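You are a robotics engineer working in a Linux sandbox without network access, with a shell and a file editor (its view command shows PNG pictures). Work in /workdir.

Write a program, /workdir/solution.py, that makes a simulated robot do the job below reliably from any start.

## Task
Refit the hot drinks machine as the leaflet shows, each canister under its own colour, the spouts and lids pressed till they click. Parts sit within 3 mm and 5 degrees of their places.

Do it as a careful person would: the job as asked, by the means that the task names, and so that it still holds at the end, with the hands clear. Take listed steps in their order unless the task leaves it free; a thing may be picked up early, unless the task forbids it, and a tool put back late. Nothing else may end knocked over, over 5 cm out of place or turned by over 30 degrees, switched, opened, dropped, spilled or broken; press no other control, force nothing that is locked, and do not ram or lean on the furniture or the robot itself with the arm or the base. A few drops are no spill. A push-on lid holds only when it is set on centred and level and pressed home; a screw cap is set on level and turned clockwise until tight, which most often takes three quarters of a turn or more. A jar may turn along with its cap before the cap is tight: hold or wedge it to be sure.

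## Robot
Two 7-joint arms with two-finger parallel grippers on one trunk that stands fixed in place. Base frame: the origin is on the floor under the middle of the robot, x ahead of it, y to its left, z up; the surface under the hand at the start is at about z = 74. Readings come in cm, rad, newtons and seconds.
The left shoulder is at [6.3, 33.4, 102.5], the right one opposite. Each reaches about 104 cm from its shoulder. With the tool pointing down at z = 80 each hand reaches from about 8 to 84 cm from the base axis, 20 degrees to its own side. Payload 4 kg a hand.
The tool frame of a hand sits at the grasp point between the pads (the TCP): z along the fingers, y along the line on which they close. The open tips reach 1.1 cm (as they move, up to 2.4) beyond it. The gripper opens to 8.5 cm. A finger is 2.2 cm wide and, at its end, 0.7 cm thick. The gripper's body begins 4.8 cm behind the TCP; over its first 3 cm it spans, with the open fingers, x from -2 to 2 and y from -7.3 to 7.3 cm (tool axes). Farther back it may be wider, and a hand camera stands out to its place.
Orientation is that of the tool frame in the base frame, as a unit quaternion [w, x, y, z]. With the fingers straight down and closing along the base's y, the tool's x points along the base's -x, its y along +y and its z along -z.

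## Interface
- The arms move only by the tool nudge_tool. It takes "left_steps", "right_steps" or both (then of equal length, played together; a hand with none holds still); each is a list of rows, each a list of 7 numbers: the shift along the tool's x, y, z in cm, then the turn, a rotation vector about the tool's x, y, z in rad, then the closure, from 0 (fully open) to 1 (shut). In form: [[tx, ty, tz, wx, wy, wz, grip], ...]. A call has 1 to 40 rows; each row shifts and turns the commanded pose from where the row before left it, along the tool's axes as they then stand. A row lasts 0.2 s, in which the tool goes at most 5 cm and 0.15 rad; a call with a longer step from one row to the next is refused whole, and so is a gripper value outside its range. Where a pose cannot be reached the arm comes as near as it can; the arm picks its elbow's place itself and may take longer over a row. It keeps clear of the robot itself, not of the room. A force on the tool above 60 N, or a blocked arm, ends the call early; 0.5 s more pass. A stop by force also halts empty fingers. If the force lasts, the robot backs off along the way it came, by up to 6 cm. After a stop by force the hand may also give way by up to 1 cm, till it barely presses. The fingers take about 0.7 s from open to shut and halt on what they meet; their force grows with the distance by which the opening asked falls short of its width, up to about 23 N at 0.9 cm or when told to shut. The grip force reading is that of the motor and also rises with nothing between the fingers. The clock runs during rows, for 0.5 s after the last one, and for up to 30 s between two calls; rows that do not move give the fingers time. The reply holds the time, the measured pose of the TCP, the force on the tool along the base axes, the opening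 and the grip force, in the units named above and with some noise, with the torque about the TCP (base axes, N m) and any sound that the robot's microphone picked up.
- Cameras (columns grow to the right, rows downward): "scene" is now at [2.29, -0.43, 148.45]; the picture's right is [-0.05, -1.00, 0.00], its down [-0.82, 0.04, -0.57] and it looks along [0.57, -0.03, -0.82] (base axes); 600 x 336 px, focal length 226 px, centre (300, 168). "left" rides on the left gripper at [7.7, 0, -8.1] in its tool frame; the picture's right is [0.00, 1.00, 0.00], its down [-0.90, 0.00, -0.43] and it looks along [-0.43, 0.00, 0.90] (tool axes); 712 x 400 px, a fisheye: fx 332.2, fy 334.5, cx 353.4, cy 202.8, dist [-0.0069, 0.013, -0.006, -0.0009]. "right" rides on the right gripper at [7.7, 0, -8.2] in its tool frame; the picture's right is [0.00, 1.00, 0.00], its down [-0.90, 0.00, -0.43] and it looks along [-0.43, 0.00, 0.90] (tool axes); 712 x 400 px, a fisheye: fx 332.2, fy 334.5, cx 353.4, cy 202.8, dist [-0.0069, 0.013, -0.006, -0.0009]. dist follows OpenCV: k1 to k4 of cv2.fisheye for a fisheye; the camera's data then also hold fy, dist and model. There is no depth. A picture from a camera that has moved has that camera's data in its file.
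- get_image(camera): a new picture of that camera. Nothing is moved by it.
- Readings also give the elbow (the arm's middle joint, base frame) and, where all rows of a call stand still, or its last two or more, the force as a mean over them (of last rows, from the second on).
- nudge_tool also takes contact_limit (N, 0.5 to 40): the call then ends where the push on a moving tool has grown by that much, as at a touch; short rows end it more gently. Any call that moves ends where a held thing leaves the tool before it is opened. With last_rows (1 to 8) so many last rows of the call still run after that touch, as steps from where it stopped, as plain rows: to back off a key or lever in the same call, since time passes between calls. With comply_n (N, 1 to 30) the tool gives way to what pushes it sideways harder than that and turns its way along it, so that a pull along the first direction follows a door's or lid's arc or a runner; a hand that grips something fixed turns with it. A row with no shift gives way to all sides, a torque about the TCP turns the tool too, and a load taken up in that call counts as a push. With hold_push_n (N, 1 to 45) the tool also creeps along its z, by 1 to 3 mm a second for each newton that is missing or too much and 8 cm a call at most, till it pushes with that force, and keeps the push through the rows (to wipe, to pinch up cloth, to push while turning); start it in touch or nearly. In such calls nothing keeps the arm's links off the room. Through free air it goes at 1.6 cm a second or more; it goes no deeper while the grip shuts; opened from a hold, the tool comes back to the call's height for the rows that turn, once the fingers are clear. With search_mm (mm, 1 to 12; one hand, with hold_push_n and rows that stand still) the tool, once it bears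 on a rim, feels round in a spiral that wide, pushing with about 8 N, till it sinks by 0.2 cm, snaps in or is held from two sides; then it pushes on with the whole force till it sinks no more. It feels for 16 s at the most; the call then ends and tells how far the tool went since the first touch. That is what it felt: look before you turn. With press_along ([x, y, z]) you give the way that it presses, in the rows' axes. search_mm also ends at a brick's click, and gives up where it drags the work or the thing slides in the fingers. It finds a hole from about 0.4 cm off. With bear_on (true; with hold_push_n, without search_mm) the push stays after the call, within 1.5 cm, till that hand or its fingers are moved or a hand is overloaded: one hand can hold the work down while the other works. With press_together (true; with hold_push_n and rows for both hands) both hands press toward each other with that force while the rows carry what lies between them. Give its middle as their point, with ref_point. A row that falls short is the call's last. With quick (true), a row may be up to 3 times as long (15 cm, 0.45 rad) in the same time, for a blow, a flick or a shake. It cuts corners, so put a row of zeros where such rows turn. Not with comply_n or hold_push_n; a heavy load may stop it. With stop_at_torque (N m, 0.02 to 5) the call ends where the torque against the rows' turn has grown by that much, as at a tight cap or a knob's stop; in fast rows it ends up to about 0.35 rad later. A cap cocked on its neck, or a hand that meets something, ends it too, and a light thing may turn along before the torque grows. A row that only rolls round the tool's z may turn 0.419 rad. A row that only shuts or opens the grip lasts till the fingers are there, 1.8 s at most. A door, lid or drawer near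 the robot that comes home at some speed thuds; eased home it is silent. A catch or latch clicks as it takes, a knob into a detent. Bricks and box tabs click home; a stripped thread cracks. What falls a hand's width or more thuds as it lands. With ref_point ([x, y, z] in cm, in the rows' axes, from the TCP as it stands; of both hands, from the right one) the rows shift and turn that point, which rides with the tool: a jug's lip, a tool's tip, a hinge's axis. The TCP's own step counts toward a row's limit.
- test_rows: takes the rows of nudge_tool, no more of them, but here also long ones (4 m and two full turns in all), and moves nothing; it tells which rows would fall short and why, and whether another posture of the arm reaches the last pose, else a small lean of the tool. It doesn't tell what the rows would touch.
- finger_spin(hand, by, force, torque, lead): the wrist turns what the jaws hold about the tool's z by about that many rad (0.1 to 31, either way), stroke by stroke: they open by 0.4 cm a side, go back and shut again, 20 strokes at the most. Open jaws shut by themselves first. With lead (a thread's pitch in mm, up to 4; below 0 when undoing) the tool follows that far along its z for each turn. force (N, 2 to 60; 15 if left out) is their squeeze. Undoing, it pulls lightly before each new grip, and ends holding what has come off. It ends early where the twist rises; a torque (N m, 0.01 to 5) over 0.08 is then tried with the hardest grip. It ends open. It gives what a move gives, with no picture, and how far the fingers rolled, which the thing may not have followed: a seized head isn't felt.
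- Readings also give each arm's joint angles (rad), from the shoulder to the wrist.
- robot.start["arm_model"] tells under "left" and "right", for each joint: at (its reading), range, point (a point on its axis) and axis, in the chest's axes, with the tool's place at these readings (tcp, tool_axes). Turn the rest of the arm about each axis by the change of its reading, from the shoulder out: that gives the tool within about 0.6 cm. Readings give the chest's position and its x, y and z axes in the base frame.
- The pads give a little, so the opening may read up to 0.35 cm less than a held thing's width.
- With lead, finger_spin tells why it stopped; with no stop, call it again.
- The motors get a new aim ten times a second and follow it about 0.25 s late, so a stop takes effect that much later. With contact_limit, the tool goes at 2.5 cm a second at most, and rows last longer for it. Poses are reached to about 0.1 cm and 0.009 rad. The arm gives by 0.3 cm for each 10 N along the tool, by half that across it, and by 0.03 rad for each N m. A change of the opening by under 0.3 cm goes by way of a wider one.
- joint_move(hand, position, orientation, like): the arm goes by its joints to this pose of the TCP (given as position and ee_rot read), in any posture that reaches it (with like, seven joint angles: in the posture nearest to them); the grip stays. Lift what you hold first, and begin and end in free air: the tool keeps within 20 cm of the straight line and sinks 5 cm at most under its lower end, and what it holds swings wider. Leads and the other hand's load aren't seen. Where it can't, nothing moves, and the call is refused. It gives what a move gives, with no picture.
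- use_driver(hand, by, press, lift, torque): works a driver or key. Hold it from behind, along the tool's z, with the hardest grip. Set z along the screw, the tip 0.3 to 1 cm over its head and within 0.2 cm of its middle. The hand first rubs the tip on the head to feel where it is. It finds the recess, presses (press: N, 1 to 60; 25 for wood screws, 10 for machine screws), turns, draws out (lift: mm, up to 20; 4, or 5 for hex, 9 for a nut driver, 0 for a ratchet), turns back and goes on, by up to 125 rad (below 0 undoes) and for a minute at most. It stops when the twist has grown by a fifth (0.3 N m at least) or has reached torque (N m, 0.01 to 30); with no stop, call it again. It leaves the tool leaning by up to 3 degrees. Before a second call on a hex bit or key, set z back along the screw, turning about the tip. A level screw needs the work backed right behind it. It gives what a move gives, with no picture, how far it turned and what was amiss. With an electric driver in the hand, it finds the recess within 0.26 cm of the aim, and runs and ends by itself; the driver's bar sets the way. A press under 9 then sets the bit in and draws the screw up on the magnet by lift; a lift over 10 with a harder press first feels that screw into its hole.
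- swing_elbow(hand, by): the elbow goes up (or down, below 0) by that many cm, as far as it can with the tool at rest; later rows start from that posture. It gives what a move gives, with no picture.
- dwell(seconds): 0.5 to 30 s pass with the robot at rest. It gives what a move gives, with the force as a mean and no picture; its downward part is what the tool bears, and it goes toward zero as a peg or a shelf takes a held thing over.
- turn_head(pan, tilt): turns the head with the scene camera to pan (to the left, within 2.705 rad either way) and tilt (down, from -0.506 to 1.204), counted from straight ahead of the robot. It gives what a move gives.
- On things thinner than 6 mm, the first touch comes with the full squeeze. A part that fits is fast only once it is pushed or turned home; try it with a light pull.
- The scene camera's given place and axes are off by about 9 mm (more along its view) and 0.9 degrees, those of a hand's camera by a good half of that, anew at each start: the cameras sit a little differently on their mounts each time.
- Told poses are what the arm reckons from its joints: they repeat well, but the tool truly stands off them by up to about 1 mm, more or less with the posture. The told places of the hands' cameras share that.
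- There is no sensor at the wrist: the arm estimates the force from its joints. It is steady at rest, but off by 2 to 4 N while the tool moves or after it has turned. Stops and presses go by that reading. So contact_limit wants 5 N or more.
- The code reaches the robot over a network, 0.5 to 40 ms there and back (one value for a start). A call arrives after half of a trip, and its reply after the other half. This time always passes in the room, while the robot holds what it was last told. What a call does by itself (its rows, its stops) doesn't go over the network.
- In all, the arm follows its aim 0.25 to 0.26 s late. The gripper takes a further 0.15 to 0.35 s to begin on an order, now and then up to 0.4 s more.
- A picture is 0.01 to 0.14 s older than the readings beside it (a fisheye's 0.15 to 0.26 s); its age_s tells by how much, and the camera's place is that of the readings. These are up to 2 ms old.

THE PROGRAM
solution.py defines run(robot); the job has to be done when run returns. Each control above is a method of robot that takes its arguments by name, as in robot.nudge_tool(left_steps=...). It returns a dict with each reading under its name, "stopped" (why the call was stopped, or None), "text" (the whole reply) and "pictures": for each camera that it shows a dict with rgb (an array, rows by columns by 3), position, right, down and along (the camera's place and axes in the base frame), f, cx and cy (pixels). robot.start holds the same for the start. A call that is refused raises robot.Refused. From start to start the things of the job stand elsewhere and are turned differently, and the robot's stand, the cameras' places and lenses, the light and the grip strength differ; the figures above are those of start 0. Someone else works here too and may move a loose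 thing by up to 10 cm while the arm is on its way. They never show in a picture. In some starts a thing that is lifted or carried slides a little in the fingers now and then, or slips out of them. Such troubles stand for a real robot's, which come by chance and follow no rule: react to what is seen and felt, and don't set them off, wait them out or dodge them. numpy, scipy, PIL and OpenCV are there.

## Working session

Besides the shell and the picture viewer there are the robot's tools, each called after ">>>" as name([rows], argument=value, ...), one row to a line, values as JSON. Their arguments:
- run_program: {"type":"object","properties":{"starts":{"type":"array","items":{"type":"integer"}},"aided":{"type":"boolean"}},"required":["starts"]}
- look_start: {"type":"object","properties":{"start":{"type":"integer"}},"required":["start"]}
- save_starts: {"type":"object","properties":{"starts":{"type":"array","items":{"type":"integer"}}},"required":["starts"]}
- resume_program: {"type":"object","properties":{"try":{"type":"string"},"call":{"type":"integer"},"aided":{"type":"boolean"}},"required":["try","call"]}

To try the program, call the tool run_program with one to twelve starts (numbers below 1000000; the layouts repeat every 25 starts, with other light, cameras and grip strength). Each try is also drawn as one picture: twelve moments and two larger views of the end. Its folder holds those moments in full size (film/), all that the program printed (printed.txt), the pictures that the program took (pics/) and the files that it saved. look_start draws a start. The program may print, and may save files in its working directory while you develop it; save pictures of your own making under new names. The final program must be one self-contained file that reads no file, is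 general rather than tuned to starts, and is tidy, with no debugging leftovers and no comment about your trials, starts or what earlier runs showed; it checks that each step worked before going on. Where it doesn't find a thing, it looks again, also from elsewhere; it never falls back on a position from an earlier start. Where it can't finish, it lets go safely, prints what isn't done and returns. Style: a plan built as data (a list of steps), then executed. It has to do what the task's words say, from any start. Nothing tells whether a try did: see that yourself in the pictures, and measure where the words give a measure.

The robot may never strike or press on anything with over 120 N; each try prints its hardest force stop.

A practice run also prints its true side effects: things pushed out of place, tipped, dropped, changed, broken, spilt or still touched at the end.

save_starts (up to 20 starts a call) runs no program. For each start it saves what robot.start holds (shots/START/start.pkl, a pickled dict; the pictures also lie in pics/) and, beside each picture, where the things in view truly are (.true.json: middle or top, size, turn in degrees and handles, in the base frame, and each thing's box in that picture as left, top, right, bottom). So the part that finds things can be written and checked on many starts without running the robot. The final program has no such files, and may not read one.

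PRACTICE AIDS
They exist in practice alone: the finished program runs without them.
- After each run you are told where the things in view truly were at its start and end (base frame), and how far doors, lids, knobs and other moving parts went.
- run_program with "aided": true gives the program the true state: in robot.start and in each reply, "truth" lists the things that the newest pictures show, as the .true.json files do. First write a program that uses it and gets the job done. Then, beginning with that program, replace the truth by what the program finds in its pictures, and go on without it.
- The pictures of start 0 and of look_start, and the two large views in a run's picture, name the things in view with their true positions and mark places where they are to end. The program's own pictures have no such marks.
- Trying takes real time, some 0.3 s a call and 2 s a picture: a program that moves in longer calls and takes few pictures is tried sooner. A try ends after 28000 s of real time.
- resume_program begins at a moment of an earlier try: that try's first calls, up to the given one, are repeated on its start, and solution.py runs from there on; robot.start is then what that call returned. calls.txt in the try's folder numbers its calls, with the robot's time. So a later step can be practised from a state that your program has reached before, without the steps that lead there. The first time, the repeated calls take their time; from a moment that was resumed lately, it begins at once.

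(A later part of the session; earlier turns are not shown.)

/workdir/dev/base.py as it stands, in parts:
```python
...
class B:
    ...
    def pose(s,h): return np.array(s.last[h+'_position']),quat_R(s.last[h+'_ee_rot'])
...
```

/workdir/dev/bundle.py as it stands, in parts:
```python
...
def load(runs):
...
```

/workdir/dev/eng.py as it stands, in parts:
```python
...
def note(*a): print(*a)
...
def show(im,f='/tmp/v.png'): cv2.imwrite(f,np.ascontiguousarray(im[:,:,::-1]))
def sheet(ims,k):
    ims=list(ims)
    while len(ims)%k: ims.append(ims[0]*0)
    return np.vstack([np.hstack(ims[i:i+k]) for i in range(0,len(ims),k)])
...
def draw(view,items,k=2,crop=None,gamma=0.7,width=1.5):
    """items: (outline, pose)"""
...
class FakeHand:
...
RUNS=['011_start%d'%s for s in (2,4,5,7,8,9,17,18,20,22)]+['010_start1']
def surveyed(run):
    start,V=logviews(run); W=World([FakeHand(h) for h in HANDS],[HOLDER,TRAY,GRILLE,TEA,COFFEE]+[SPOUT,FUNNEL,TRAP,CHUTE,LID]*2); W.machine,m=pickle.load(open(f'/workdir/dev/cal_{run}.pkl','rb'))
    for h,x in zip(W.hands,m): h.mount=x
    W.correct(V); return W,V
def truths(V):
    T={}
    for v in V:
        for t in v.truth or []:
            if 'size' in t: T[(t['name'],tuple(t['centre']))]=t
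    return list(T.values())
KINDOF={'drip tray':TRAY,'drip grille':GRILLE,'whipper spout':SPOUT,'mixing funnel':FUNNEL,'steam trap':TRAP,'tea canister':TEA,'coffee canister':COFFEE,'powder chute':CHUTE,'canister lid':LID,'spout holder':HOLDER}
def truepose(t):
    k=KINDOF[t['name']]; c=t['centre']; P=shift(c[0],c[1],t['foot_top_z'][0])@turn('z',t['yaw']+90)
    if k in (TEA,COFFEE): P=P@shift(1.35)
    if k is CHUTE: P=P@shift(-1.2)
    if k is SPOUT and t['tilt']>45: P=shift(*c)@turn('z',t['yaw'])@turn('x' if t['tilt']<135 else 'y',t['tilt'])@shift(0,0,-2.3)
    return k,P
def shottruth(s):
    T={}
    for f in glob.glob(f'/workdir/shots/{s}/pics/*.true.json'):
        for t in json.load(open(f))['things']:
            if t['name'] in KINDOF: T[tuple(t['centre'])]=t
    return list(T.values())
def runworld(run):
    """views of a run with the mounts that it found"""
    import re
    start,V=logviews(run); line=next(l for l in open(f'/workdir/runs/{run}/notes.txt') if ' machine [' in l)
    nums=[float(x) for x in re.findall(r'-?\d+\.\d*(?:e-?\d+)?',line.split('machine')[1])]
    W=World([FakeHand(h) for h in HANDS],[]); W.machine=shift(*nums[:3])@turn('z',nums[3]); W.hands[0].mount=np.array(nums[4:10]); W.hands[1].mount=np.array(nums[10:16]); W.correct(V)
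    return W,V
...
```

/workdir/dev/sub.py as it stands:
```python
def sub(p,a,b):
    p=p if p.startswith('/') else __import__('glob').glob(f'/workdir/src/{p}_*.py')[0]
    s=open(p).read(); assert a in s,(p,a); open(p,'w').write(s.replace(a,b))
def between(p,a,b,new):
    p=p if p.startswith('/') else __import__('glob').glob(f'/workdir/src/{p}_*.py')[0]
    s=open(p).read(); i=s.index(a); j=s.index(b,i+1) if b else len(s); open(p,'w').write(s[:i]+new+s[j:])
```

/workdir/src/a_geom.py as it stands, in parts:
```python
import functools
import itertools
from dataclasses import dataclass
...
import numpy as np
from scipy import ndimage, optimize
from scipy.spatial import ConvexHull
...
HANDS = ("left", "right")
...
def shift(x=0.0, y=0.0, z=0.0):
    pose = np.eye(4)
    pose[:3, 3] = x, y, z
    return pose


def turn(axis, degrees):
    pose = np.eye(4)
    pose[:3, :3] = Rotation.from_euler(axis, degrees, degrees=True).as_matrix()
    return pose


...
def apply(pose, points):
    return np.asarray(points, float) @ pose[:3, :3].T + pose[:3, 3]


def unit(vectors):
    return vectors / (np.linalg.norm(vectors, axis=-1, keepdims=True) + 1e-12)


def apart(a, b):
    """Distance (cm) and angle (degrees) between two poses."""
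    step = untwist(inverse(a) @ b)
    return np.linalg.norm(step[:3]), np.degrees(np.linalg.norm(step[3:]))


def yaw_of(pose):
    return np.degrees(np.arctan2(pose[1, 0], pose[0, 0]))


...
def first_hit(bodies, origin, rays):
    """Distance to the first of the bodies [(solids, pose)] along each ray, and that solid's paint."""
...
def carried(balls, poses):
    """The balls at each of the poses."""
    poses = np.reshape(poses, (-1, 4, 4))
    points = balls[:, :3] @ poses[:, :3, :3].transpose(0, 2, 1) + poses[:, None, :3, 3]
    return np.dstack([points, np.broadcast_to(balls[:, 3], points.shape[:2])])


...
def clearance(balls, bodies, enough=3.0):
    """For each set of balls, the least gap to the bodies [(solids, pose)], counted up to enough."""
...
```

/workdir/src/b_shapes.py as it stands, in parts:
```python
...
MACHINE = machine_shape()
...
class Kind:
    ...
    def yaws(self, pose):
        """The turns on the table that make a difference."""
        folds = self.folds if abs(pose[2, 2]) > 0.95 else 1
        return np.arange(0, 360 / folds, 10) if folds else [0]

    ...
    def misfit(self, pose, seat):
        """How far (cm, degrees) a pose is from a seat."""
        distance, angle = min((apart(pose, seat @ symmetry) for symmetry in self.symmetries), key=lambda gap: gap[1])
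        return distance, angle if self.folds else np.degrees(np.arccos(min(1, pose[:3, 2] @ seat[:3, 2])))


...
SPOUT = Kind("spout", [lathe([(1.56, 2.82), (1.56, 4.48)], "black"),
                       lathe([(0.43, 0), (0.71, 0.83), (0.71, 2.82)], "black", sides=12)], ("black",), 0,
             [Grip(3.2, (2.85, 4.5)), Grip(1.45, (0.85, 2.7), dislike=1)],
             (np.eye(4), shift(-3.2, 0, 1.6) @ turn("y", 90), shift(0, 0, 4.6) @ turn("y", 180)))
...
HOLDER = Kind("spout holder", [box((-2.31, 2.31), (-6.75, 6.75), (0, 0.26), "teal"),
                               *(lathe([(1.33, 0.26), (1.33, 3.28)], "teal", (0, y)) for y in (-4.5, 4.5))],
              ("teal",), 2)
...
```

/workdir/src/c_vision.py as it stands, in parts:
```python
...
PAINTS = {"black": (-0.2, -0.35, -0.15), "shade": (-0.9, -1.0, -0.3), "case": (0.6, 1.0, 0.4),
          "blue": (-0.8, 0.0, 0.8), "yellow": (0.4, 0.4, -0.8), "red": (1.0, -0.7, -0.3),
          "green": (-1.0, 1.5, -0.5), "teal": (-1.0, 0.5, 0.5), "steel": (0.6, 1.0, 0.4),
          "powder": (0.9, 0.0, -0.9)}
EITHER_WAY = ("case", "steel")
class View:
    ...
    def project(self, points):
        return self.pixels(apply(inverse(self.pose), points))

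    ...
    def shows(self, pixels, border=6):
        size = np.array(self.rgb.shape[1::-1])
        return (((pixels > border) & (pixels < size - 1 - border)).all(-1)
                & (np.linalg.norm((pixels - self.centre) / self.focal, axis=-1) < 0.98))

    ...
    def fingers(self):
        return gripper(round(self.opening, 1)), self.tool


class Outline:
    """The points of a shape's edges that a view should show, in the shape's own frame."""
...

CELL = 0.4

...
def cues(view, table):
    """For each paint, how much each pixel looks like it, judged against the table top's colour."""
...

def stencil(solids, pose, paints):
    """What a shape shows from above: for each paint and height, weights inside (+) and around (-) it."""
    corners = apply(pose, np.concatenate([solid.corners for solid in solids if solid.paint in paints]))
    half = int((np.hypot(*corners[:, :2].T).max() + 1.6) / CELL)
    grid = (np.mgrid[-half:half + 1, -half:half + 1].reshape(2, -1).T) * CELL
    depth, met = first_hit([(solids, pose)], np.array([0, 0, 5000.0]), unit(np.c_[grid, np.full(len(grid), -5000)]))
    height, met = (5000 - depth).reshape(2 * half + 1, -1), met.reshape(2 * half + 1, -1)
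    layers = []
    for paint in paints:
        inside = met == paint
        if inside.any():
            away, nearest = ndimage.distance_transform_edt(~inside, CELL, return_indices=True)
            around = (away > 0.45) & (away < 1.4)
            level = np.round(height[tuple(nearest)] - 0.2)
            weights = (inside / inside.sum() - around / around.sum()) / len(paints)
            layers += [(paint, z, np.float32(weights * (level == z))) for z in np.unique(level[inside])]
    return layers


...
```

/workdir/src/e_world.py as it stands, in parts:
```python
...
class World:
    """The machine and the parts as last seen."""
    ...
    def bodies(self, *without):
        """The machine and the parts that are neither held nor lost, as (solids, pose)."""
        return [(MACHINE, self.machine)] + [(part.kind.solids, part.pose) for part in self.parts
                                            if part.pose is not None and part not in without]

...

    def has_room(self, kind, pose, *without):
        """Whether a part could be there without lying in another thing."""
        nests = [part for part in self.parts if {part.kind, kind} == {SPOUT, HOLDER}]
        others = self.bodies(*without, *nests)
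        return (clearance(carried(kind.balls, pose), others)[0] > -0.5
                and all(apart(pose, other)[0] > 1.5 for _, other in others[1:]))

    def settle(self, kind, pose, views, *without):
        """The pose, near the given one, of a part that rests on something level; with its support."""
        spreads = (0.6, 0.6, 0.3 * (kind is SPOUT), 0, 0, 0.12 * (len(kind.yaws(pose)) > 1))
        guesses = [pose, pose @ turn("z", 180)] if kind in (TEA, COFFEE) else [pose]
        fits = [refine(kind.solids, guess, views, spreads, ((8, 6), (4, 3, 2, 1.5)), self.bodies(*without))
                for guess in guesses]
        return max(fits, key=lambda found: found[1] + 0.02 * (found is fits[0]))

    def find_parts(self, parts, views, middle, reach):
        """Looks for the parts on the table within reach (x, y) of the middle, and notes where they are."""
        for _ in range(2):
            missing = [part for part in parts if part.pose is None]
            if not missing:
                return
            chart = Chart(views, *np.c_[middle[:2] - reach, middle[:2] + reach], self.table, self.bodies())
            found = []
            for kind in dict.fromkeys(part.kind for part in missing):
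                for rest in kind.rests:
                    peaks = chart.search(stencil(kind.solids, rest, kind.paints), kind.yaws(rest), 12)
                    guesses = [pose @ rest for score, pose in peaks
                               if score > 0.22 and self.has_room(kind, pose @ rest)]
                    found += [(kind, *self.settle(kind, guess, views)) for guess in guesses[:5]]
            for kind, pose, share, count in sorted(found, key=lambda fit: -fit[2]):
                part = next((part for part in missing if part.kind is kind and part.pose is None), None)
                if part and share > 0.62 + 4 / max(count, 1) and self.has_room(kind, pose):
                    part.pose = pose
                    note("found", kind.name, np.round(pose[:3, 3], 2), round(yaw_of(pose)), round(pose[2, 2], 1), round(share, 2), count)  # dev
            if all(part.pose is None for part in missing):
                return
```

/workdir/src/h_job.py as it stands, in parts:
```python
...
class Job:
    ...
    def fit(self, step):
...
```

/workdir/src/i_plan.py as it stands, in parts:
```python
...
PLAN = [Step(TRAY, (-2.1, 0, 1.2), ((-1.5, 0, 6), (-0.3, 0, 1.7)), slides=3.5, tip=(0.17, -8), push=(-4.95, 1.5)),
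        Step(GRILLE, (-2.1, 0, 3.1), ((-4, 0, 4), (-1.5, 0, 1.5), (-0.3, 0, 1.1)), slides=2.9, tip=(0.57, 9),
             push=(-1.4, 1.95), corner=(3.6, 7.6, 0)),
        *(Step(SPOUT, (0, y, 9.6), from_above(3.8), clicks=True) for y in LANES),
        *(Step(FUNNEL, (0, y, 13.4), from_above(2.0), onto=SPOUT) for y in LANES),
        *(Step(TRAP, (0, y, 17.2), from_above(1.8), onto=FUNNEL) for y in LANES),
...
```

View /tmp/v.png

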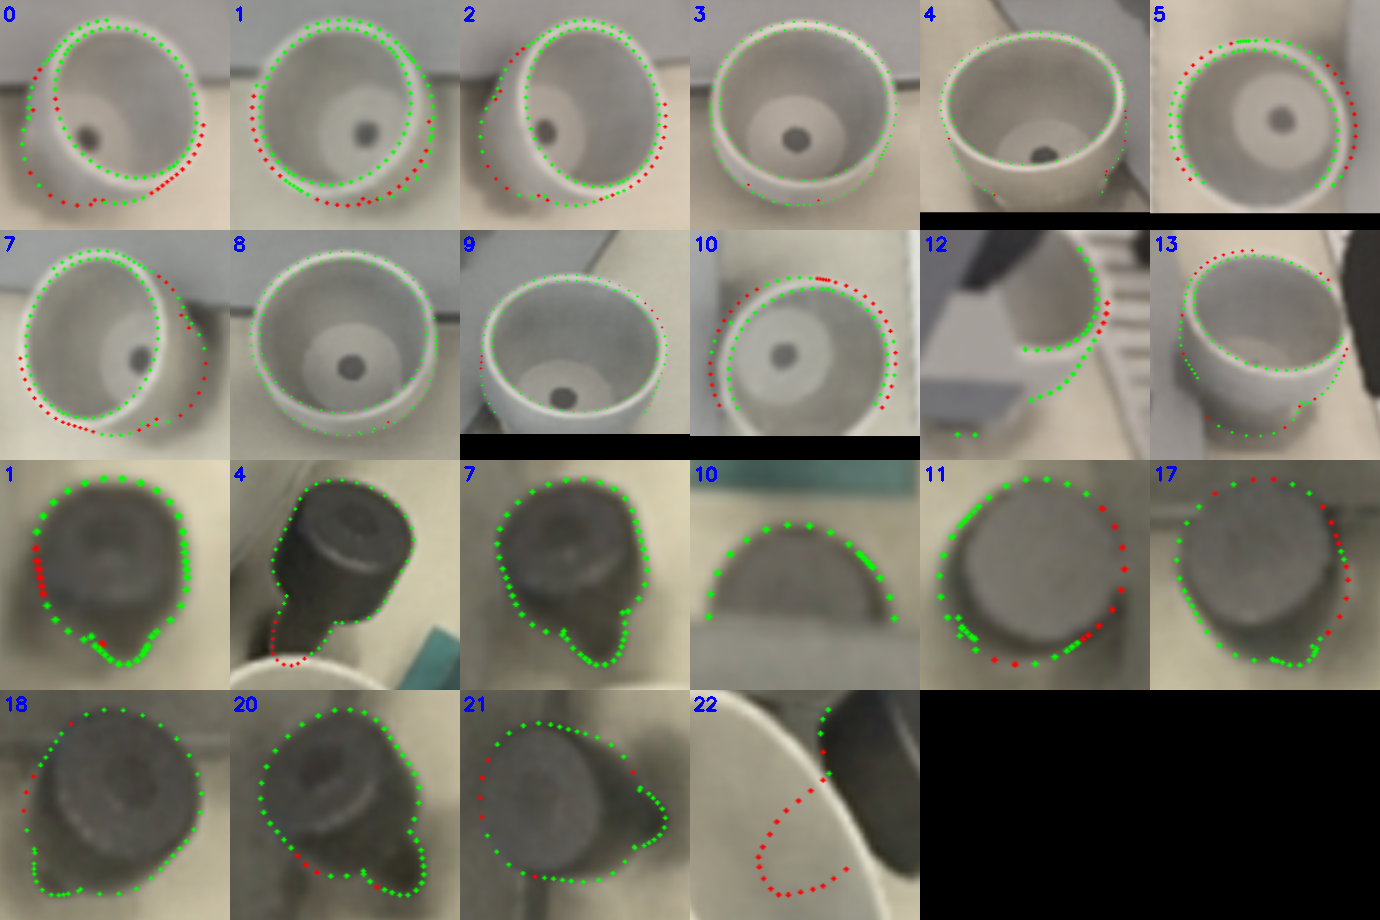

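```bash
cd /workdir; cat dev/det.py; cat > /tmp/t1.py <<'E'
from eng import *
import os
os.makedirs('surveys',exist_ok=True)
for run in RUNS+[os.path.basename(d) for d in glob.glob('/workdir/runs/01[34]_*')]:
    W,V=surveyed(run) if run in RUNS else runworld(run)
    s=int(run.split('start')[1]); T=[truepose(t) for t in shottruth(s%25)]
    T+=[truepose(t) for t in truths(V[:12]) if t['name']=='spout holder' and not any(k is HOLDER for k,p in T)][:1]
    n=12
    if run not in RUNS: n=sum(v.call<=int(next(l for l in open(f'/workdir/runs/{run}/notes.txt') if ' machine [' in l).split()[1][1:]) for v in V)
    pickle.dump((W.machine,V[:n],[(k.name,p) for k,p in T]),open(f'surveys/{run}.pkl','wb')); print(run,n,len(T),end='; ')
E
dev/py /tmp/t1.py; du -sh dev/surveys; df -h /workdir | tail -1
```

```text
from eng import *
import time,io,contextlib
def run1(r):
    W,V=surveyed(r); t0=time.time(); f=io.StringIO()
    with contextlib.redirect_stdout(f): W.find_parts(W.parts,V,apply(W.machine,(8,-3,0)),(35,50))
    T=[truepose(t) for t in truths(V) if t['name'] in KINDOF]; out=[r]
    shares={(l.split('[')[0][6:].strip(),l.split('[')[1].split(']')[0]):l.split()[-2] for l in f.getvalue().splitlines()}
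    for p in W.parts:
        if p.pose is None: out.append(p.kind.name[:4]+' MISSING'); continue
        d=min([p.kind.misfit(p.pose,q) for k,q in T if k is p.kind],default=(9,9))
        out.append(f'{p.kind.name[:3]} {d[0]:.2f}'+(f'/{d[1]:.0f}!!' if d[1]>2.5 else ''))
    return ' '.join(out)+f' min {min(shares.values())} {time.time()-t0:.0f}s'
from multiprocessing import Pool
for o in Pool(2).map(run1,sys.argv[1:] or RUNS): print(o)
011_start2 12 15; 011_start4 12 15; 011_start5 12 15; 011_start7 12 15; 011_start8 12 15; 011_start9 12 15; 011_start17 12 15; 011_start18 12 15; 011_start20 12 15; 011_start22 12 15; 010_start1 12 15; 014_start25 12 15; 013_start16 12 15; 014_start31 12 15; 014_start33 12 15; 013_start3 12 15; 014_start29 12 15; 014_start32 12 15; 014_start43 12 15; 013_start6 12 15; 014_start44 12 15; 014_start30 12 15; 013_start0 12 15; 224M	dev/surveys
/dev/vda        252G  3.1G   79G   4% /
```

```bash
cd /workdir; cp -r src /tmp/src_before_edges; cat > /tmp/e.py <<'E'
from sub import *
sub('c','CELL = 0.4','CELL = 0.25')
between('c','def stencil(',None,'''def slopes(image, paint):
    """Across x and y of a chart, the way into the paint: unit vectors at clear edges."""
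    level = image @ np.float32(PAINTS[paint])
    across = [cv2.Sobel(level, -1, *order, scale=1 / 4) for order in ((0, 1), (1, 0))]
    return across / np.sqrt(across[0] ** 2 + across[1] ** 2 + np.float32(0.01))


def stencil(solids, pose, paints):
    """What a shape shows from above: for each paint and height, weights for its area and for its edges (x, y)."""
    corners = apply(pose, np.concatenate([solid.corners for solid in solids if solid.paint in paints]))
    half = int((np.hypot(*corners[:, :2].T).max() + 1.6) / CELL)
    grid = (np.mgrid[-half:half + 1, -half:half + 1].reshape(2, -1).T) * CELL
    depth, met = first_hit([(solids, pose)], np.array([0, 0, 5000.0]), unit(np.c_[grid, np.full(len(grid), -5000)]))
    height, met = (5000 - depth).reshape(2 * half + 1, -1), met.reshape(2 * half + 1, -1)
    layers = []
    for paint in paints:
        inside = met == paint
        if inside.any():
            away, nearest = ndimage.distance_transform_edt(~inside, CELL, return_indices=True)
            around = (away > 0.45) & (away < 1.4)
            level = np.round(height[tuple(nearest)] * 2) / 2
            edges = np.array(np.gradient(inside.astype(float))) * (paint not in EITHER_WAY)
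            weights = np.array([inside / inside.sum() - around / around.sum(), *edges / (np.hypot(*edges).sum() + 1e-9)])
            layers += [(paint, z, np.float32(weights * (level == z) / len(paints))) for z in np.unique(level[inside])]
    return layers


class Chart:
    """A stretch of the table, with the paints that the views show at any height over it."""

    def __init__(self, views, xs, ys, table, bodies=()):
        self.views, self.table, self.layers, self.sights = [], table, {}, {}
        self.grid = np.stack(np.meshgrid(np.arange(*xs, CELL), np.arange(*ys, CELL), indexing="ij"), -1)
        for view in views:
            rays = view.rays()
            depth = first_hit([view.fingers(), *bodies], view.pose[:3, 3], rays.reshape(-1, 3))[0]
            depth = ndimage.minimum_filter(depth.reshape(rays.shape[:2]), 3)
            bare = np.isinf(depth) & (rays[..., 2] < -0.6) & (rays @ view.pose[:3, 2] > 0.6)
            if bare.sum() > 200:
                self.views.append((view, cues(view, bare), np.float32(np.minimum(depth, 999))))

    def sight(self, height):
        """For each view, the pixels that show the cells at that height and the weight that it has there."""
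        points = np.dstack([self.grid, np.full(self.grid.shape[:2], self.table + height)])[::4, ::4]
        for view, _, depth in self.views:
            way = points - view.pose[:3, 3]
            reach = np.linalg.norm(way, axis=-1)
            pixels = view.project(points)
            coarse = np.dstack([pixels, reach, view.shows(pixels) * (way[..., 2] / reach) ** POWER * (40 / reach)])
            fine = cv2.warpAffine(np.float32(coarse), np.eye(2, 3) * 4, self.grid.shape[1::-1])
            pixels = fine[..., :2].copy()
            yield pixels, fine[..., 3] * (cv2.remap(depth, pixels / 4, None, cv2.INTER_NEAREST) > fine[..., 2] - 1)

    def layer(self, paint, height):
        """How much the cells at that height look like the paint, and like its edges across x and y."""
        if (paint, height) not in self.layers:
            sums, total = np.zeros((3, *self.grid.shape[:2]), np.float32), np.float32(1e-2)
            for (view, maps, _), (pixels, weight) in zip(self.views, self.sight(height)):
                sums[0] += weight * cv2.remap(maps[paint], pixels, None, cv2.INTER_LINEAR)
                sums[1:] += weight * slopes(np.log(cv2.remap(view.rgb, pixels, None, cv2.INTER_LINEAR) + np.float32(12)), paint)
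                total = total + weight
            self.layers[paint, height] = sums / total
        return self.layers[paint, height]

    def scores(self, layers, yaw):
        score = [0, 0]
        for paint, height, weights in layers:
            middle = (len(weights[0]) - 1) / 2
            turning = cv2.getRotationMatrix2D((middle, middle), yaw, 1)
            area, x, y = (cv2.warpAffine(each, turning, each.shape) for each in weights)
            cos, sin = np.float32([np.cos(np.radians(yaw)), np.sin(np.radians(yaw))])
            for k, (seen, wanted) in enumerate(zip(self.layer(paint, height), (area, cos * x - sin * y, sin * x + cos * y))):
                score[k > 0] = score[k > 0] + cv2.filter2D(seen, -1, wanted, borderType=cv2.BORDER_CONSTANT)
        return score

    def search(self, layers, yaws, count):
        """The places and turns at which the stencil fits best, as (score, pose on the table)."""
        scores = [sum(self.scores(layers, yaw)) / 2 for yaw in yaws]
        best, which = np.max(scores, 0), np.argmax(scores, 0)
        peaks = np.argwhere((best == ndimage.maximum_filter(best, 17)) & (best > 0.1))
        peaks = sorted(map(tuple, peaks), key=lambda peak: -best[peak])[:count]
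        return [(best[peak], shift(*self.grid[peak], self.table) @ turn("z", yaws[which[peak]])) for peak in peaks]
POWER = 4
''')
E
dev/py /tmp/e.py; cat > dev/coarse.py <<'E'
from eng import *
import eng,time
KINDS={k.name:k for k in KINDOF.values()}
def run1(f):
    M,V,T=pickle.load(open(f,'rb')); mid=apply(M,(8,-3,0))[:2]; out={}; t=time.time()
    ch=Chart(V,*np.c_[mid-(36,52),mid+(36,52)],M[2,3],[(MACHINE,M)])
    for name in sys.argv[1].split(','):
        name=next(n for n in KINDS if n.startswith(name)); kind=KINDS[name]; rest=np.eye(4); L=stencil(kind.solids,rest,kind.paints)
        S=np.array([ch.scores(L,y) for y in kind.yaws(rest)])
        mask=np.ones(S.shape[2:],bool)
        for n,p in T: mask&=np.linalg.norm(ch.grid-p[:2,3],axis=-1)>(4 if n!='drip tray' else 9)
        for n,p in T:
            if n==name and p[2,2]>.9:
                near=np.linalg.norm(ch.grid-p[:2,3],axis=-1)<0.9; row=[]
                for w in ((1,0),(0,1),(.5,.5),(.3,.7)):
                    B=(w[0]*S[:,0]+w[1]*S[:,1]).max(0); pk=B[(B==ndimage.maximum_filter(B,17))&mask]; s=B[near].max(); row+=[s,(pk>s).sum(),pk.max()]
                out.setdefault(name,[]).append(row)
    return f,out,time.time()-t
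from multiprocessing import Pool
R=Pool(2).map(run1,sorted(glob.glob('surveys/*.pkl')))
for name in R[0][1]:
    A=np.array([r for f,o,t in R for r in o.get(name,[])]); print(name,len(A))
    for k,w in enumerate(('area','edge','half','.3/.7')): print('  ',w,'score min/p10/med',np.percentile(A[:,3*k],[0,10,50]).round(2),'false above: ',np.sort(A[:,3*k+1])[-6:],'top false med',np.median(A[:,3*k+2]).round(2))
print(np.mean([t for f,o,t in R]))
E
time dev/py coarse.py funnel,spout,lid,drip,grille
```

```text
funnel 46
   area score min/p10/med [0.22 0.38 0.5 ] false above:  [ 1.  1.  2.  3.  3. 18.] top false med 0.39
   edge score min/p10/med [0.52 0.61 0.78] false above:  [0. 0. 0. 1. 2. 2.] top false med 0.57
   half score min/p10/med [0.41 0.5  0.64] false above:  [0. 0. 0. 0. 0. 0.] top false med 0.36
   .3/.7 score min/p10/med [0.47 0.54 0.7 ] false above:  [0. 0. 0. 0. 0. 0.] top false med 0.43
spout 40
   area score min/p10/med [0.41 0.46 0.77] false above:  [ 0.  5.  5.  6. 11. 13.] top false med 0.53
   edge score min/p10/med [0.24 0.34 0.58] false above:  [ 7.  7. 10. 20. 51. 51.] top false med 0.54
   half score min/p10/med [0.32 0.39 0.67] false above:  [ 1.  3.  7.  7.  8. 16.] top false med 0.47
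   .3/.7 score min/p10/med [0.29 0.37 0.63] false above:  [ 2.  6.  7.  7. 16. 22.] top false med 0.49
lid 46
   area score min/p10/med [0.66 0.76 0.88] false above:  [0. 0. 0. 0. 2. 2.] top false med 0.68
   edge score min/p10/med [0.51 0.68 0.81] false above:  [0. 0. 0. 0. 0. 0.] top false med 0.48
   half score min/p10/med [0.61 0.71 0.85] false above:  [0. 0. 0. 0. 0. 0.] top false med 0.46
   .3/.7 score min/p10/med [0.57 0.7  0.83] false above:  [0. 0. 0. 0. 0. 0.] top false med 0.43
drip tray 23
   area score min/p10/med [0.69 0.71 0.75] false above:  [0. 0. 0. 0. 0. 0.] top false med 0.47
   edge score min/p10/med [0.43 0.45 0.58] false above:  [1. 1. 2. 2. 2. 2.] top false med 0.52
   half score min/p10/med [0.56 0.6  0.67] false above:  [0. 0. 0. 0. 0. 0.] top false med 0.43
   .3/.7 score min/p10/med [0.51 0.54 0.63] false above:  [0. 0. 0. 0. 0. 1.] top false med 0.46
grille 23
   area score min/p10/med [0.61 0.63 0.68] false above:  [0. 0. 0. 0. 0. 0.] top false med 0.36
   edge score min/p10/med [0.15 0.16 0.19] false above:  [65. 67. 75. 81. 81. 87.] top false med 0.38
   half score min/p10/med [0.38 0.4  0.43] false above:  [0. 0. 0. 0. 0. 0.] top false med 0.34
   .3/.7 score min/p10/med [0.28 0.3  0.34] false above:  [3. 3. 4. 5. 5. 8.] top false med 0.35
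24.920303914857946
real	5m0.788s
user	8m30.288s
sys	0m7.455s
```

```bash
cd /workdir; cat > /tmp/e.py <<'E'
from sub import *
sub('c','** POWER *','** 4 *'); sub('c','POWER = 4\n','')
between('c','    def scores(self','        best, which','''    def score(self, layers, yaw):
        """How well the stencil, turned by yaw, fits at each cell."""
        score, (cos, sin) = 0, np.float32([np.cos(np.radians(yaw)), np.sin(np.radians(yaw))])
        for paint, height, weights in layers:
            middle = (len(weights[0]) - 1) / 2
            turning = cv2.getRotationMatrix2D((middle, middle), yaw, 1)
            area, x, y = (cv2.warpAffine(each, turning, each.shape) for each in weights)
            for seen, wanted in zip(self.layer(paint, height), (area, cos * x - sin * y, sin * x + cos * y)):
                if wanted.any():
                    score = score + cv2.filter2D(seen, -1, wanted, borderType=cv2.BORDER_CONSTANT) / 2
        return score

    def search(self, layers, yaws, count):
        """The places and turns at which the stencil fits best, as (score, pose on the table)."""
        scores = [self.score(layers, yaw) for yaw in yaws]
''')
sub('c','level = np.round(height[tuple(nearest)] * 2) / 2','level = np.where(inside, height, 0).max() - np.round(np.where(inside, height, 0).max() - height[tuple(nearest)])')
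sub('c','''            level = np.where(inside, height, 0).max() - np.round(np.where(inside, height, 0).max() - height[tuple(nearest)])''','''            top = height[inside].max()
            level = np.round(top - np.round(top - height[tuple(nearest)]), 1)''')
between('e','    def has_room(','    def settle(','''    def has_room(self, kind, pose, *without):
        """Whether a part could be there without lying in another thing."""
        nests = [part for part in self.parts if {part.kind, kind} == {SPOUT, HOLDER}]
        near = [part for part in self.parts if part.pose is not None and part not in (*without, *nests)
                and apart(part.pose, pose)[0] < 16]
        return (clearance(carried(kind.balls, pose), self.bodies(*without, *nests))[0] > -0.5
                and all(clearance(carried(part.kind.balls, part.pose), [(kind.solids, pose)])[0] > -0.6
                        and apart(pose, part.pose)[0] > 1.5 for part in near))

''')
between('e','    def find_parts(',None,'''    def candidates(self, kind, chart, views, tries, wanted):
        """Fits (support, pose) at the likeliest places of the chart, until as many as wanted are beyond doubt."""
        peaks = [(score - 0.1 * (rest is not kind.rests[0]), pose @ rest) for rest in kind.rests
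                 for score, pose in chart.search(stencil(kind.solids, rest, kind.paints), kind.yaws(rest), 40)]
        guesses = (guess for score, guess in sorted(peaks, key=lambda peak: -peak[0])
                   if score > 0.15 and self.has_room(kind, guess))
        found = []
        for guess in itertools.islice(guesses, tries):
            pose, share, count = self.settle(kind, guess, views)
            if share > 0.62 + 4 / max(count, 1):
                found.append((share, pose))
            if len({tuple(pose[:2, 3].round()) for share, pose in found if share > 0.84}) == wanted:
                break
        return found

    def find_parts(self, parts, views, middle, reach):
        """Looks for the parts on the table within reach (x, y) of the middle, and notes where they are."""
        for tries in (5, 25):
            missing = [part for part in parts if part.pose is None]
            if not missing:
                return
            chart = Chart(views, *np.c_[middle[:2] - reach, middle[:2] + reach], self.table, self.bodies())
            kinds = collections.Counter(part.kind for part in missing)
            found = [(*fit, kind) for kind in kinds for fit in self.candidates(kind, chart, views, tries, kinds[kind])]
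            for share, pose, kind in sorted(found, key=lambda fit: -fit[0]):
                part = next((part for part in missing if part.kind is kind and part.pose is None), None)
                if part and self.has_room(kind, pose):
                    part.pose = pose
                    note("found", kind.name, np.round(pose[:3, 3], 2), round(yaw_of(pose)), round(pose[2, 2], 1), round(share, 2), tries)  # dev
''')
sub('a','import functools\n','import collections\nimport functools\n')
E
dev/py /tmp/e.py; cat > dev/det.py <<'E'
from eng import *
import time,io,contextlib,os
KINDS={k.name:k for k in KINDOF.values()}
def run1(f):
    M,V,T=pickle.load(open(f,'rb')); W=World([FakeHand(h) for h in HANDS],[HOLDER]+[s.kind for s in PLAN]); W.machine=M; t0=time.time(); o=io.StringIO()
    with contextlib.redirect_stdout(o): W.find_parts(W.parts,V,apply(W.machine,(8,-3,0)),(36,52))
    out=[os.path.basename(f)[:-4]]; L=[l.split() for l in o.getvalue().splitlines()]
    for p in W.parts:
        if p.pose is None: out.append(p.kind.name+' MISSING'); continue
        d=min([p.kind.misfit(p.pose,q) for k,q in T if k==p.kind.name],default=(9,9))
        if d[0]>.3 or d[1]>2.5: out.append(f'{p.kind.name} {d[0]:.2f}/{d[1]:.0f}')
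    return ' '.join(out)+f' min {min(l[-2] for l in L)} late {[l[1] for l in L if l[-1]!="5"]} {time.time()-t0:.0f}s'
if __name__=='__main__':
    from multiprocessing import Pool
    cv2.setNumThreads(1)
    for o in Pool(2).imap(run1,sorted(f for a in sys.argv[1:] or [''] for f in glob.glob(f'surveys/*{a}*.pkl'))): print(o,flush=True)
E
time dev/py det.py
```

```text
010_start1 min 0.77 late [] 80s
011_start17 min 0.75 late [] 78s
011_start18 min 0.73 late ['spout'] 106s
011_start2 min 0.73 late [] 81s
011_start20 min 0.72 late [] 91s
011_start22 spout 4.53/180 min 0.77 late ['spout', 'chute'] 120s
011_start4 min 0.76 late ['chute'] 108s
011_start5 min 0.67 late [] 90s
011_start7 min 0.74 late ['spout'] 96s
011_start8 spout 4.76/180 min 0.74 late [] 69s
011_start9 min 0.74 late [] 45s
013_start0 min 0.73 late [] 45s
013_start16 min 0.71 late [] 43s
013_start3 min 0.74 late [] 43s
Still running in the background as job /tmp/bash_jobs.1000/92c022090158 (pid 5278).
```

```bash
cd /workdir; kill -- -$(cat /tmp/bash_jobs.1000/92c022090158/pid); cat > /tmp/e.py <<'E'
from sub import *
between('e','    def candidates(','    def find_parts(','''    def candidates(self, kind, chart, views, tries, wanted):
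        """Fits (support, pose) at the likeliest places of the chart, until as many as wanted are beyond doubt."""
        for rest in kind.rests:
            peaks = chart.search(stencil(kind.solids, rest, kind.paints), kind.yaws(rest), 40)
            guesses = (pose @ rest for score, pose in peaks if score > 0.15 and self.has_room(kind, pose @ rest))
            certain = set()
            for guess in itertools.islice(guesses, tries):
                pose, share, count = self.settle(kind, guess, views)
                if share > 0.62 + 4 / max(count, 1):
                    yield share, pose
                if share > 0.8:
                    certain.add(tuple(pose[:2, 3].round()))
                if len(certain) == wanted:
                    break

''')
sub('e','for tries in (5, 25):','for tries in (4, 20):')
sub('/workdir/dev/det.py','!="5"','!="4"')
E
dev/py /tmp/e.py; cat > /tmp/t1.py <<'E'
from det import *
import cProfile,pstats
cv2.setNumThreads(1)
pr=cProfile.Profile(); print(pr.runcall(run1,'surveys/011_start22.pkl'))
pstats.Stats(pr).sort_stats('cumtime').print_stats(22)
E
dev/py /tmp/t1.py | cut -c1-140; uptime
```

```text
011_start22 spout 4.53/180 min 0.77 late ['chute'] 51s
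         1702564 function calls (1702491 primitive calls) in 51.059 seconds

   Ordered by: cumulative time
   List reduced from 364 to 22 due to restriction <22>

   ncalls  tottime  percall  cumtime  percall filename:lineno(function)
        1    0.009    0.009   51.059   51.059 /workdir/dev/det.py:4(run1)
        1    0.001    0.001   50.982   50.982 /workdir/src/e_world.py:115(find_parts)
       27    0.003    0.000   49.411    1.830 /workdir/src/e_world.py:100(candidates)
       13    0.009    0.001   43.565    3.351 /workdir/src/c_vision.py:278(search)
      256    0.305    0.001   42.740    0.167 /workdir/src/c_vision.py:266(score)
     1291   39.547    0.031   39.547    0.031 {filter2D}
       33    0.001    0.000    5.631    0.171 /workdir/src/e_world.py:92(settle)
       38    0.012    0.000    5.629    0.148 /workdir/src/c_vision.py:154(refine)
       76    0.117    0.002    2.824    0.037 /workdir/src/c_vision.py:116(fit)
      491    0.347    0.001    2.726    0.006 /workdir/src/c_vision.py:255(layer)
      912    0.332    0.000    2.515    0.003 /workdir/src/c_vision.py:59(__init__)
     2216    0.202    0.000    2.277    0.001 /workdir/src/c_vision.py:104(match)
     2216    0.509    0.000    2.026    0.001 /workdir/src/c_vision.py:89(steps)
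    94242    1.576    0.000    1.576    0.000 {method 'reduce' of 'numpy.ufunc' objects}
      286    0.489    0.002    1.552    0.005 /workdir/src/c_vision.py:243(sight)
        2    0.006    0.003    1.524    0.762 /workdir/src/c_vision.py:232(__init__)
      949    0.212    0.000    1.452    0.002 /workdir/src/a_geom.py:135(first_hit)
    28921    0.858    0.000    1.157    0.000 /workdir/src/a_geom.py:109(hit)
       24    0.388    0.016    1.079    0.045 /workdir/src/c_vision.py:182(cues)
     3008    0.800    0.000    0.800    0.000 {remap}
      456    0.588    0.001    0.658    0.001 /workdir/src/c_vision.py:178(ramp)
    13386    0.366    0.000    0.644    0.000 /workdir/src/c_vision.py:25(pixels)


 12:13:04 up  6:03,  0 users,  load average: 1.46, 1.80, 1.31
```

```bash
cd /workdir; cat > /tmp/e.py <<'E'
from sub import *
sub('a','from scipy import ndimage, optimize','from scipy import fft, ndimage, optimize')
sub('c','''indexing="ij"), -1)
''','''indexing="ij"), -1)
        self.padded = [fft.next_fast_len(size + 48, True) for size in self.grid.shape[:2]]
''')
sub('c','"""How much the cells at that height look like the paint, and like its edges across x and y."""','"""Spectra of how much the cells at that height look like the paint, and like its edges across x and y."""')
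sub('c','self.layers[paint, height] = sums / total','self.layers[paint, height] = fft.rfft2(sums / total, self.padded)')
between('c','    def score(self','    def search(','''    def score(self, layers, yaw):
        """How well the stencil, turned by yaw, fits at each cell."""
        half, spectrum = len(layers[0][2][0]) // 2, 0
        turning = cv2.getRotationMatrix2D((half, half), yaw, 1)
        cos, sin = np.float32([np.cos(np.radians(yaw)), np.sin(np.radians(yaw))])
        for paint, height, weights in layers:
            area, x, y = (cv2.warpAffine(each, turning, each.shape)[::-1, ::-1] for each in weights)
            wanted = fft.rfft2([area, cos * x - sin * y, sin * x + cos * y], self.padded)
            spectrum = spectrum + (self.layer(paint, height) * wanted).sum(0) / 2
        return fft.irfft2(spectrum, self.padded)[half:half + self.grid.shape[0], half:half + self.grid.shape[1]]

''')
E
dev/py /tmp/e.py; cat > /tmp/t1.py <<'E'
from det import *
ims=[]
for r in ('011_start22','011_start8','011_start17'):
    M,V,T=pickle.load(open(f'surveys/{r}.pkl','rb')); W=World([FakeHand(h) for h in HANDS],[HOLDER]+[s.kind for s in PLAN]); W.machine=M; t=time.time()
    with contextlib.redirect_stdout(io.StringIO()): W.find_parts(W.parts,V,apply(W.machine,(8,-3,0)),(36,52))
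    for p in W.parts:
        if p.kind is SPOUT and p.pose[2,2]<.9:
            print(r,time.time()-t,p.pose[:3,2:].T,[q[:3,2:].T for k,q in T if k=='spout' and q[2,2]<.9])
            ims+=[draw(V[i],[(Outline(SPOUT.solids,p.pose,V[i],W.bodies(p)),p.pose)],k=4,crop=230) for i in (4,7,10,11)]
show(sheet(ims,6))
E
rm /tmp/v.png; dev/py /tmp/t1.py
```

```text
011_start22 12.360235691070557 [[ 0.031  1.     0.   ]
 [75.389 -1.224 75.565]] [array([[-0.035, -0.999,  0.   ],
       [75.58 ,  3.299, 75.6  ]])]
011_start8 9.099008798599243 [[  0.945   0.327   0.   ]
 [ 72.132 -27.756  75.727]] [array([[ -0.946,  -0.326,   0.   ],
       [ 76.675, -26.351,  75.6  ]])]
011_start17 8.336921691894531 [[ -0.09    0.996   0.   ]
 [ 63.219 -13.355  75.592]] [array([[ -0.087,   0.996,   0.   ],
       [ 63.3  , -13.391,  75.6  ]])]
```

View /tmp/v.png

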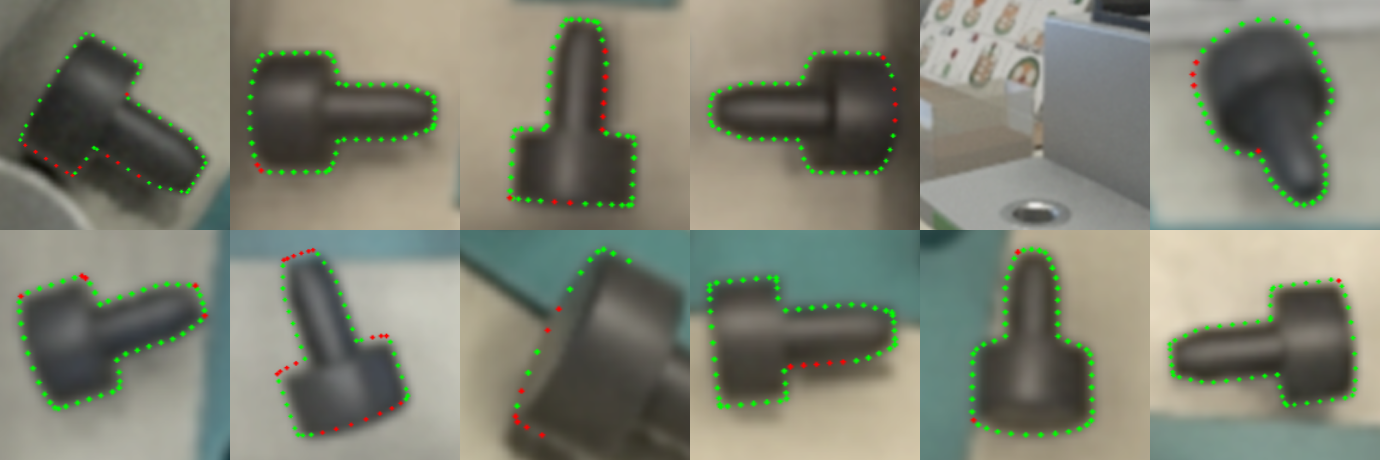

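```bash
cd /workdir; sed -i 's/for k,q in T if k==p.kind.name\]/for k,q0 in T if k==p.kind.name for q in ([q0] if abs(q0[2,2])>.5 else [q0,q0@shift(0,0,4.6)@turn("x",180)])]/' dev/det.py; time dev/py det.py
```

```text
010_start1 min 0.77 late [] 11s
011_start17 min 0.75 late [] 12s
011_start18 min 0.73 late [] 12s
011_start2 min 0.73 late [] 12s
011_start20 min 0.72 late [] 10s
011_start22 min 0.77 late ['chute'] 12s
011_start4 min 0.76 late ['chute'] 12s
011_start5 min 0.67 late [] 10s
011_start7 spout 30.67/90 min 0.74 late ['spout'] 18s
011_start8 min 0.74 late [] 10s
011_start9 min 0.74 late [] 10s
013_start0 min 0.73 late [] 10s
013_start16 min 0.71 late [] 10s
013_start3 min 0.74 late [] 9s
013_start6 min 0.77 late ['spout'] 17s
014_start25 lid 0.30/0 min 0.76 late [] 11s
014_start29 min 0.75 late ['chute'] 13s
014_start30 min 0.65 late [] 10s
014_start31 min 0.78 late ['spout'] 20s
014_start32 spout 29.67/90 min 0.71 late ['spout'] 20s
014_start33 min 0.72 late [] 10s
014_start43 tea canister 0.31/0 min 0.75 late [] 11s
014_start44 min 0.77 late ['spout'] 19s
real	2m32.593s
user	4m34.471s
sys	0m11.610s
```

```bash
cd /workdir; cat > /tmp/t1.py <<'E'
from det import *
ims=[]
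for r in ('011_start7','014_start32'):
    M,V,T=pickle.load(open(f'surveys/{r}.pkl','rb')); W=World([FakeHand(h) for h in HANDS],[HOLDER]+[s.kind for s in PLAN]); W.machine=M; t=time.time()
    W.find_parts(W.parts,V,apply(W.machine,(8,-3,0)),(36,52))
    p=[p for p in W.parts if p.kind is SPOUT][1]; q=shift(45.8,23.3,W.table); false=p.pose; p.pose=None
    print('false',W.settle(SPOUT,false,V)[1:],'true',W.settle(SPOUT,q,V)[1:],W.has_room(SPOUT,q))
    ch=Chart(V,*np.c_[apply(W.machine,(8,-3,0))[:2]-(36,52),apply(W.machine,(8,-3,0))[:2]+(36,52)],W.table,W.bodies())
    print([(round(float(s),2),np.round(p[:2,3],1).tolist()) for s,p in ch.search(stencil(SPOUT.solids,np.eye(4),SPOUT.paints),[0],40) if W.has_room(SPOUT,p)])
    for P in (false,q):
        O=[Outline(SPOUT.solids,P,v,W.bodies()) for v in V]; O.sort(key=lambda o:-len(o.points))
        ims+=[draw(o.view,[(o,P)],k=4,crop=230) for o in O[:6]]
show(sheet(ims,6))
E
rm /tmp/v.png; dev/py /tmp/t1.py | grep -v "found [^s]\|steam"
```

```text
found spout holder [55.05 12.51 74.04] 0 1.0 0.9 4
found spout [50.1  17.77 73.94] 0 1.0 0.87 4
found spout [23.5   2.31 75.72] 63 0.0 0.8 20
false (np.float64(0.8450564951833558), 46) true (np.float64(0.762840081031004), 234) True
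[(0.42, [64.3, -10.7]), (0.42, [65.8, -7.7]), (0.4, [67.3, 5.1]), (0.4, [29.5, 0.6]), (0.39, [24.8, 1.1]), (0.39, [69.0, 18.6]), (0.37, [51.8, 58.8]), (0.37, [17.3, -18.7]), (0.34, [44.8, 26.1]), (0.34, [44.3, 44.3]), (0.34, [32.3, 69.3]), (0.33, [45.8, 23.3]), (0.33, [17.3, -12.2]), (0.33, [80.5, 5.6]), (0.32, [57.8, 23.8]), (0.32, [75.5, 7.6]), (0.32, [79.0, -7.9]), (0.32, [64.3, 23.3]), (0.32, [27.3, 74.3]), (0.31, [16.8, -1.7]), (0.3, [24.8, 5.6]), (0.3, [78.3, -10.2]), (0.3, [61.8, 23.6]), (0.3, [52.0, 46.3]), (0.29, [83.3, 78.1]), (0.28, [57.8, 46.3]), (0.28, [62.3, 46.3]), (0.28, [25.0, 72.8]), (0.28, [54.3, 23.8]), (0.28, [84.0, 19.1]), (0.28, [42.5, 31.3]), (0.27, [67.0, 42.6]), (0.27, [64.8, 74.3]), (0.27, [26.0, 53.3]), (0.27, [25.5, 13.1]), (0.27, [73.0, 50.8])]
found spout holder [55.05 12.53 74.01] 0 1.0 0.89 4
found spout [50.04 17.82 74.02] 0 1.0 0.87 4
found spout [23.6   3.68 75.64] -71 0.0 0.81 20
false (np.float64(0.8309210356406629), 84) true (np.float64(0.6995963537474618), 231) True
[(0.5, [83.6, 20.3]), (0.43, [63.1, 23.5]), (0.43, [67.1, 5.5]), (0.41, [78.8, -7.5]), (0.4, [64.3, -10.5]), (0.39, [44.6, 44.3]), (0.38, [80.8, 7.8]), (0.38, [66.8, 23.8]), (0.37, [57.6, 23.8]), (0.37, [63.8, -6.7]), (0.37, [24.8, 0.8]), (0.35, [17.1, -18.7]), (0.35, [69.1, 18.5]), (0.34, [20.1, 43.5]), (0.33, [52.3, 23.8]), (0.33, [47.1, 23.3]), (0.32, [27.3, 74.3]), (0.32, [19.8, 69.8]), (0.32, [72.1, -5.2]), (0.32, [72.6, 50.8]), (0.31, [77.8, 21.0]), (0.31, [46.6, 51.8]), (0.31, [24.6, 6.0]), (0.3, [68.1, 42.8]), (0.29, [42.8, 31.8]), (0.29, [28.1, 69.8]), (0.29, [42.8, 39.8]), (0.29, [67.8, 74.0]), (0.28, [24.8, 73.0]), (0.28, [29.8, 0.3]), (0.27, [75.3, 81.5]), (0.27, [25.6, 12.8]), (0.27, [83.3, 79.0])]
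```

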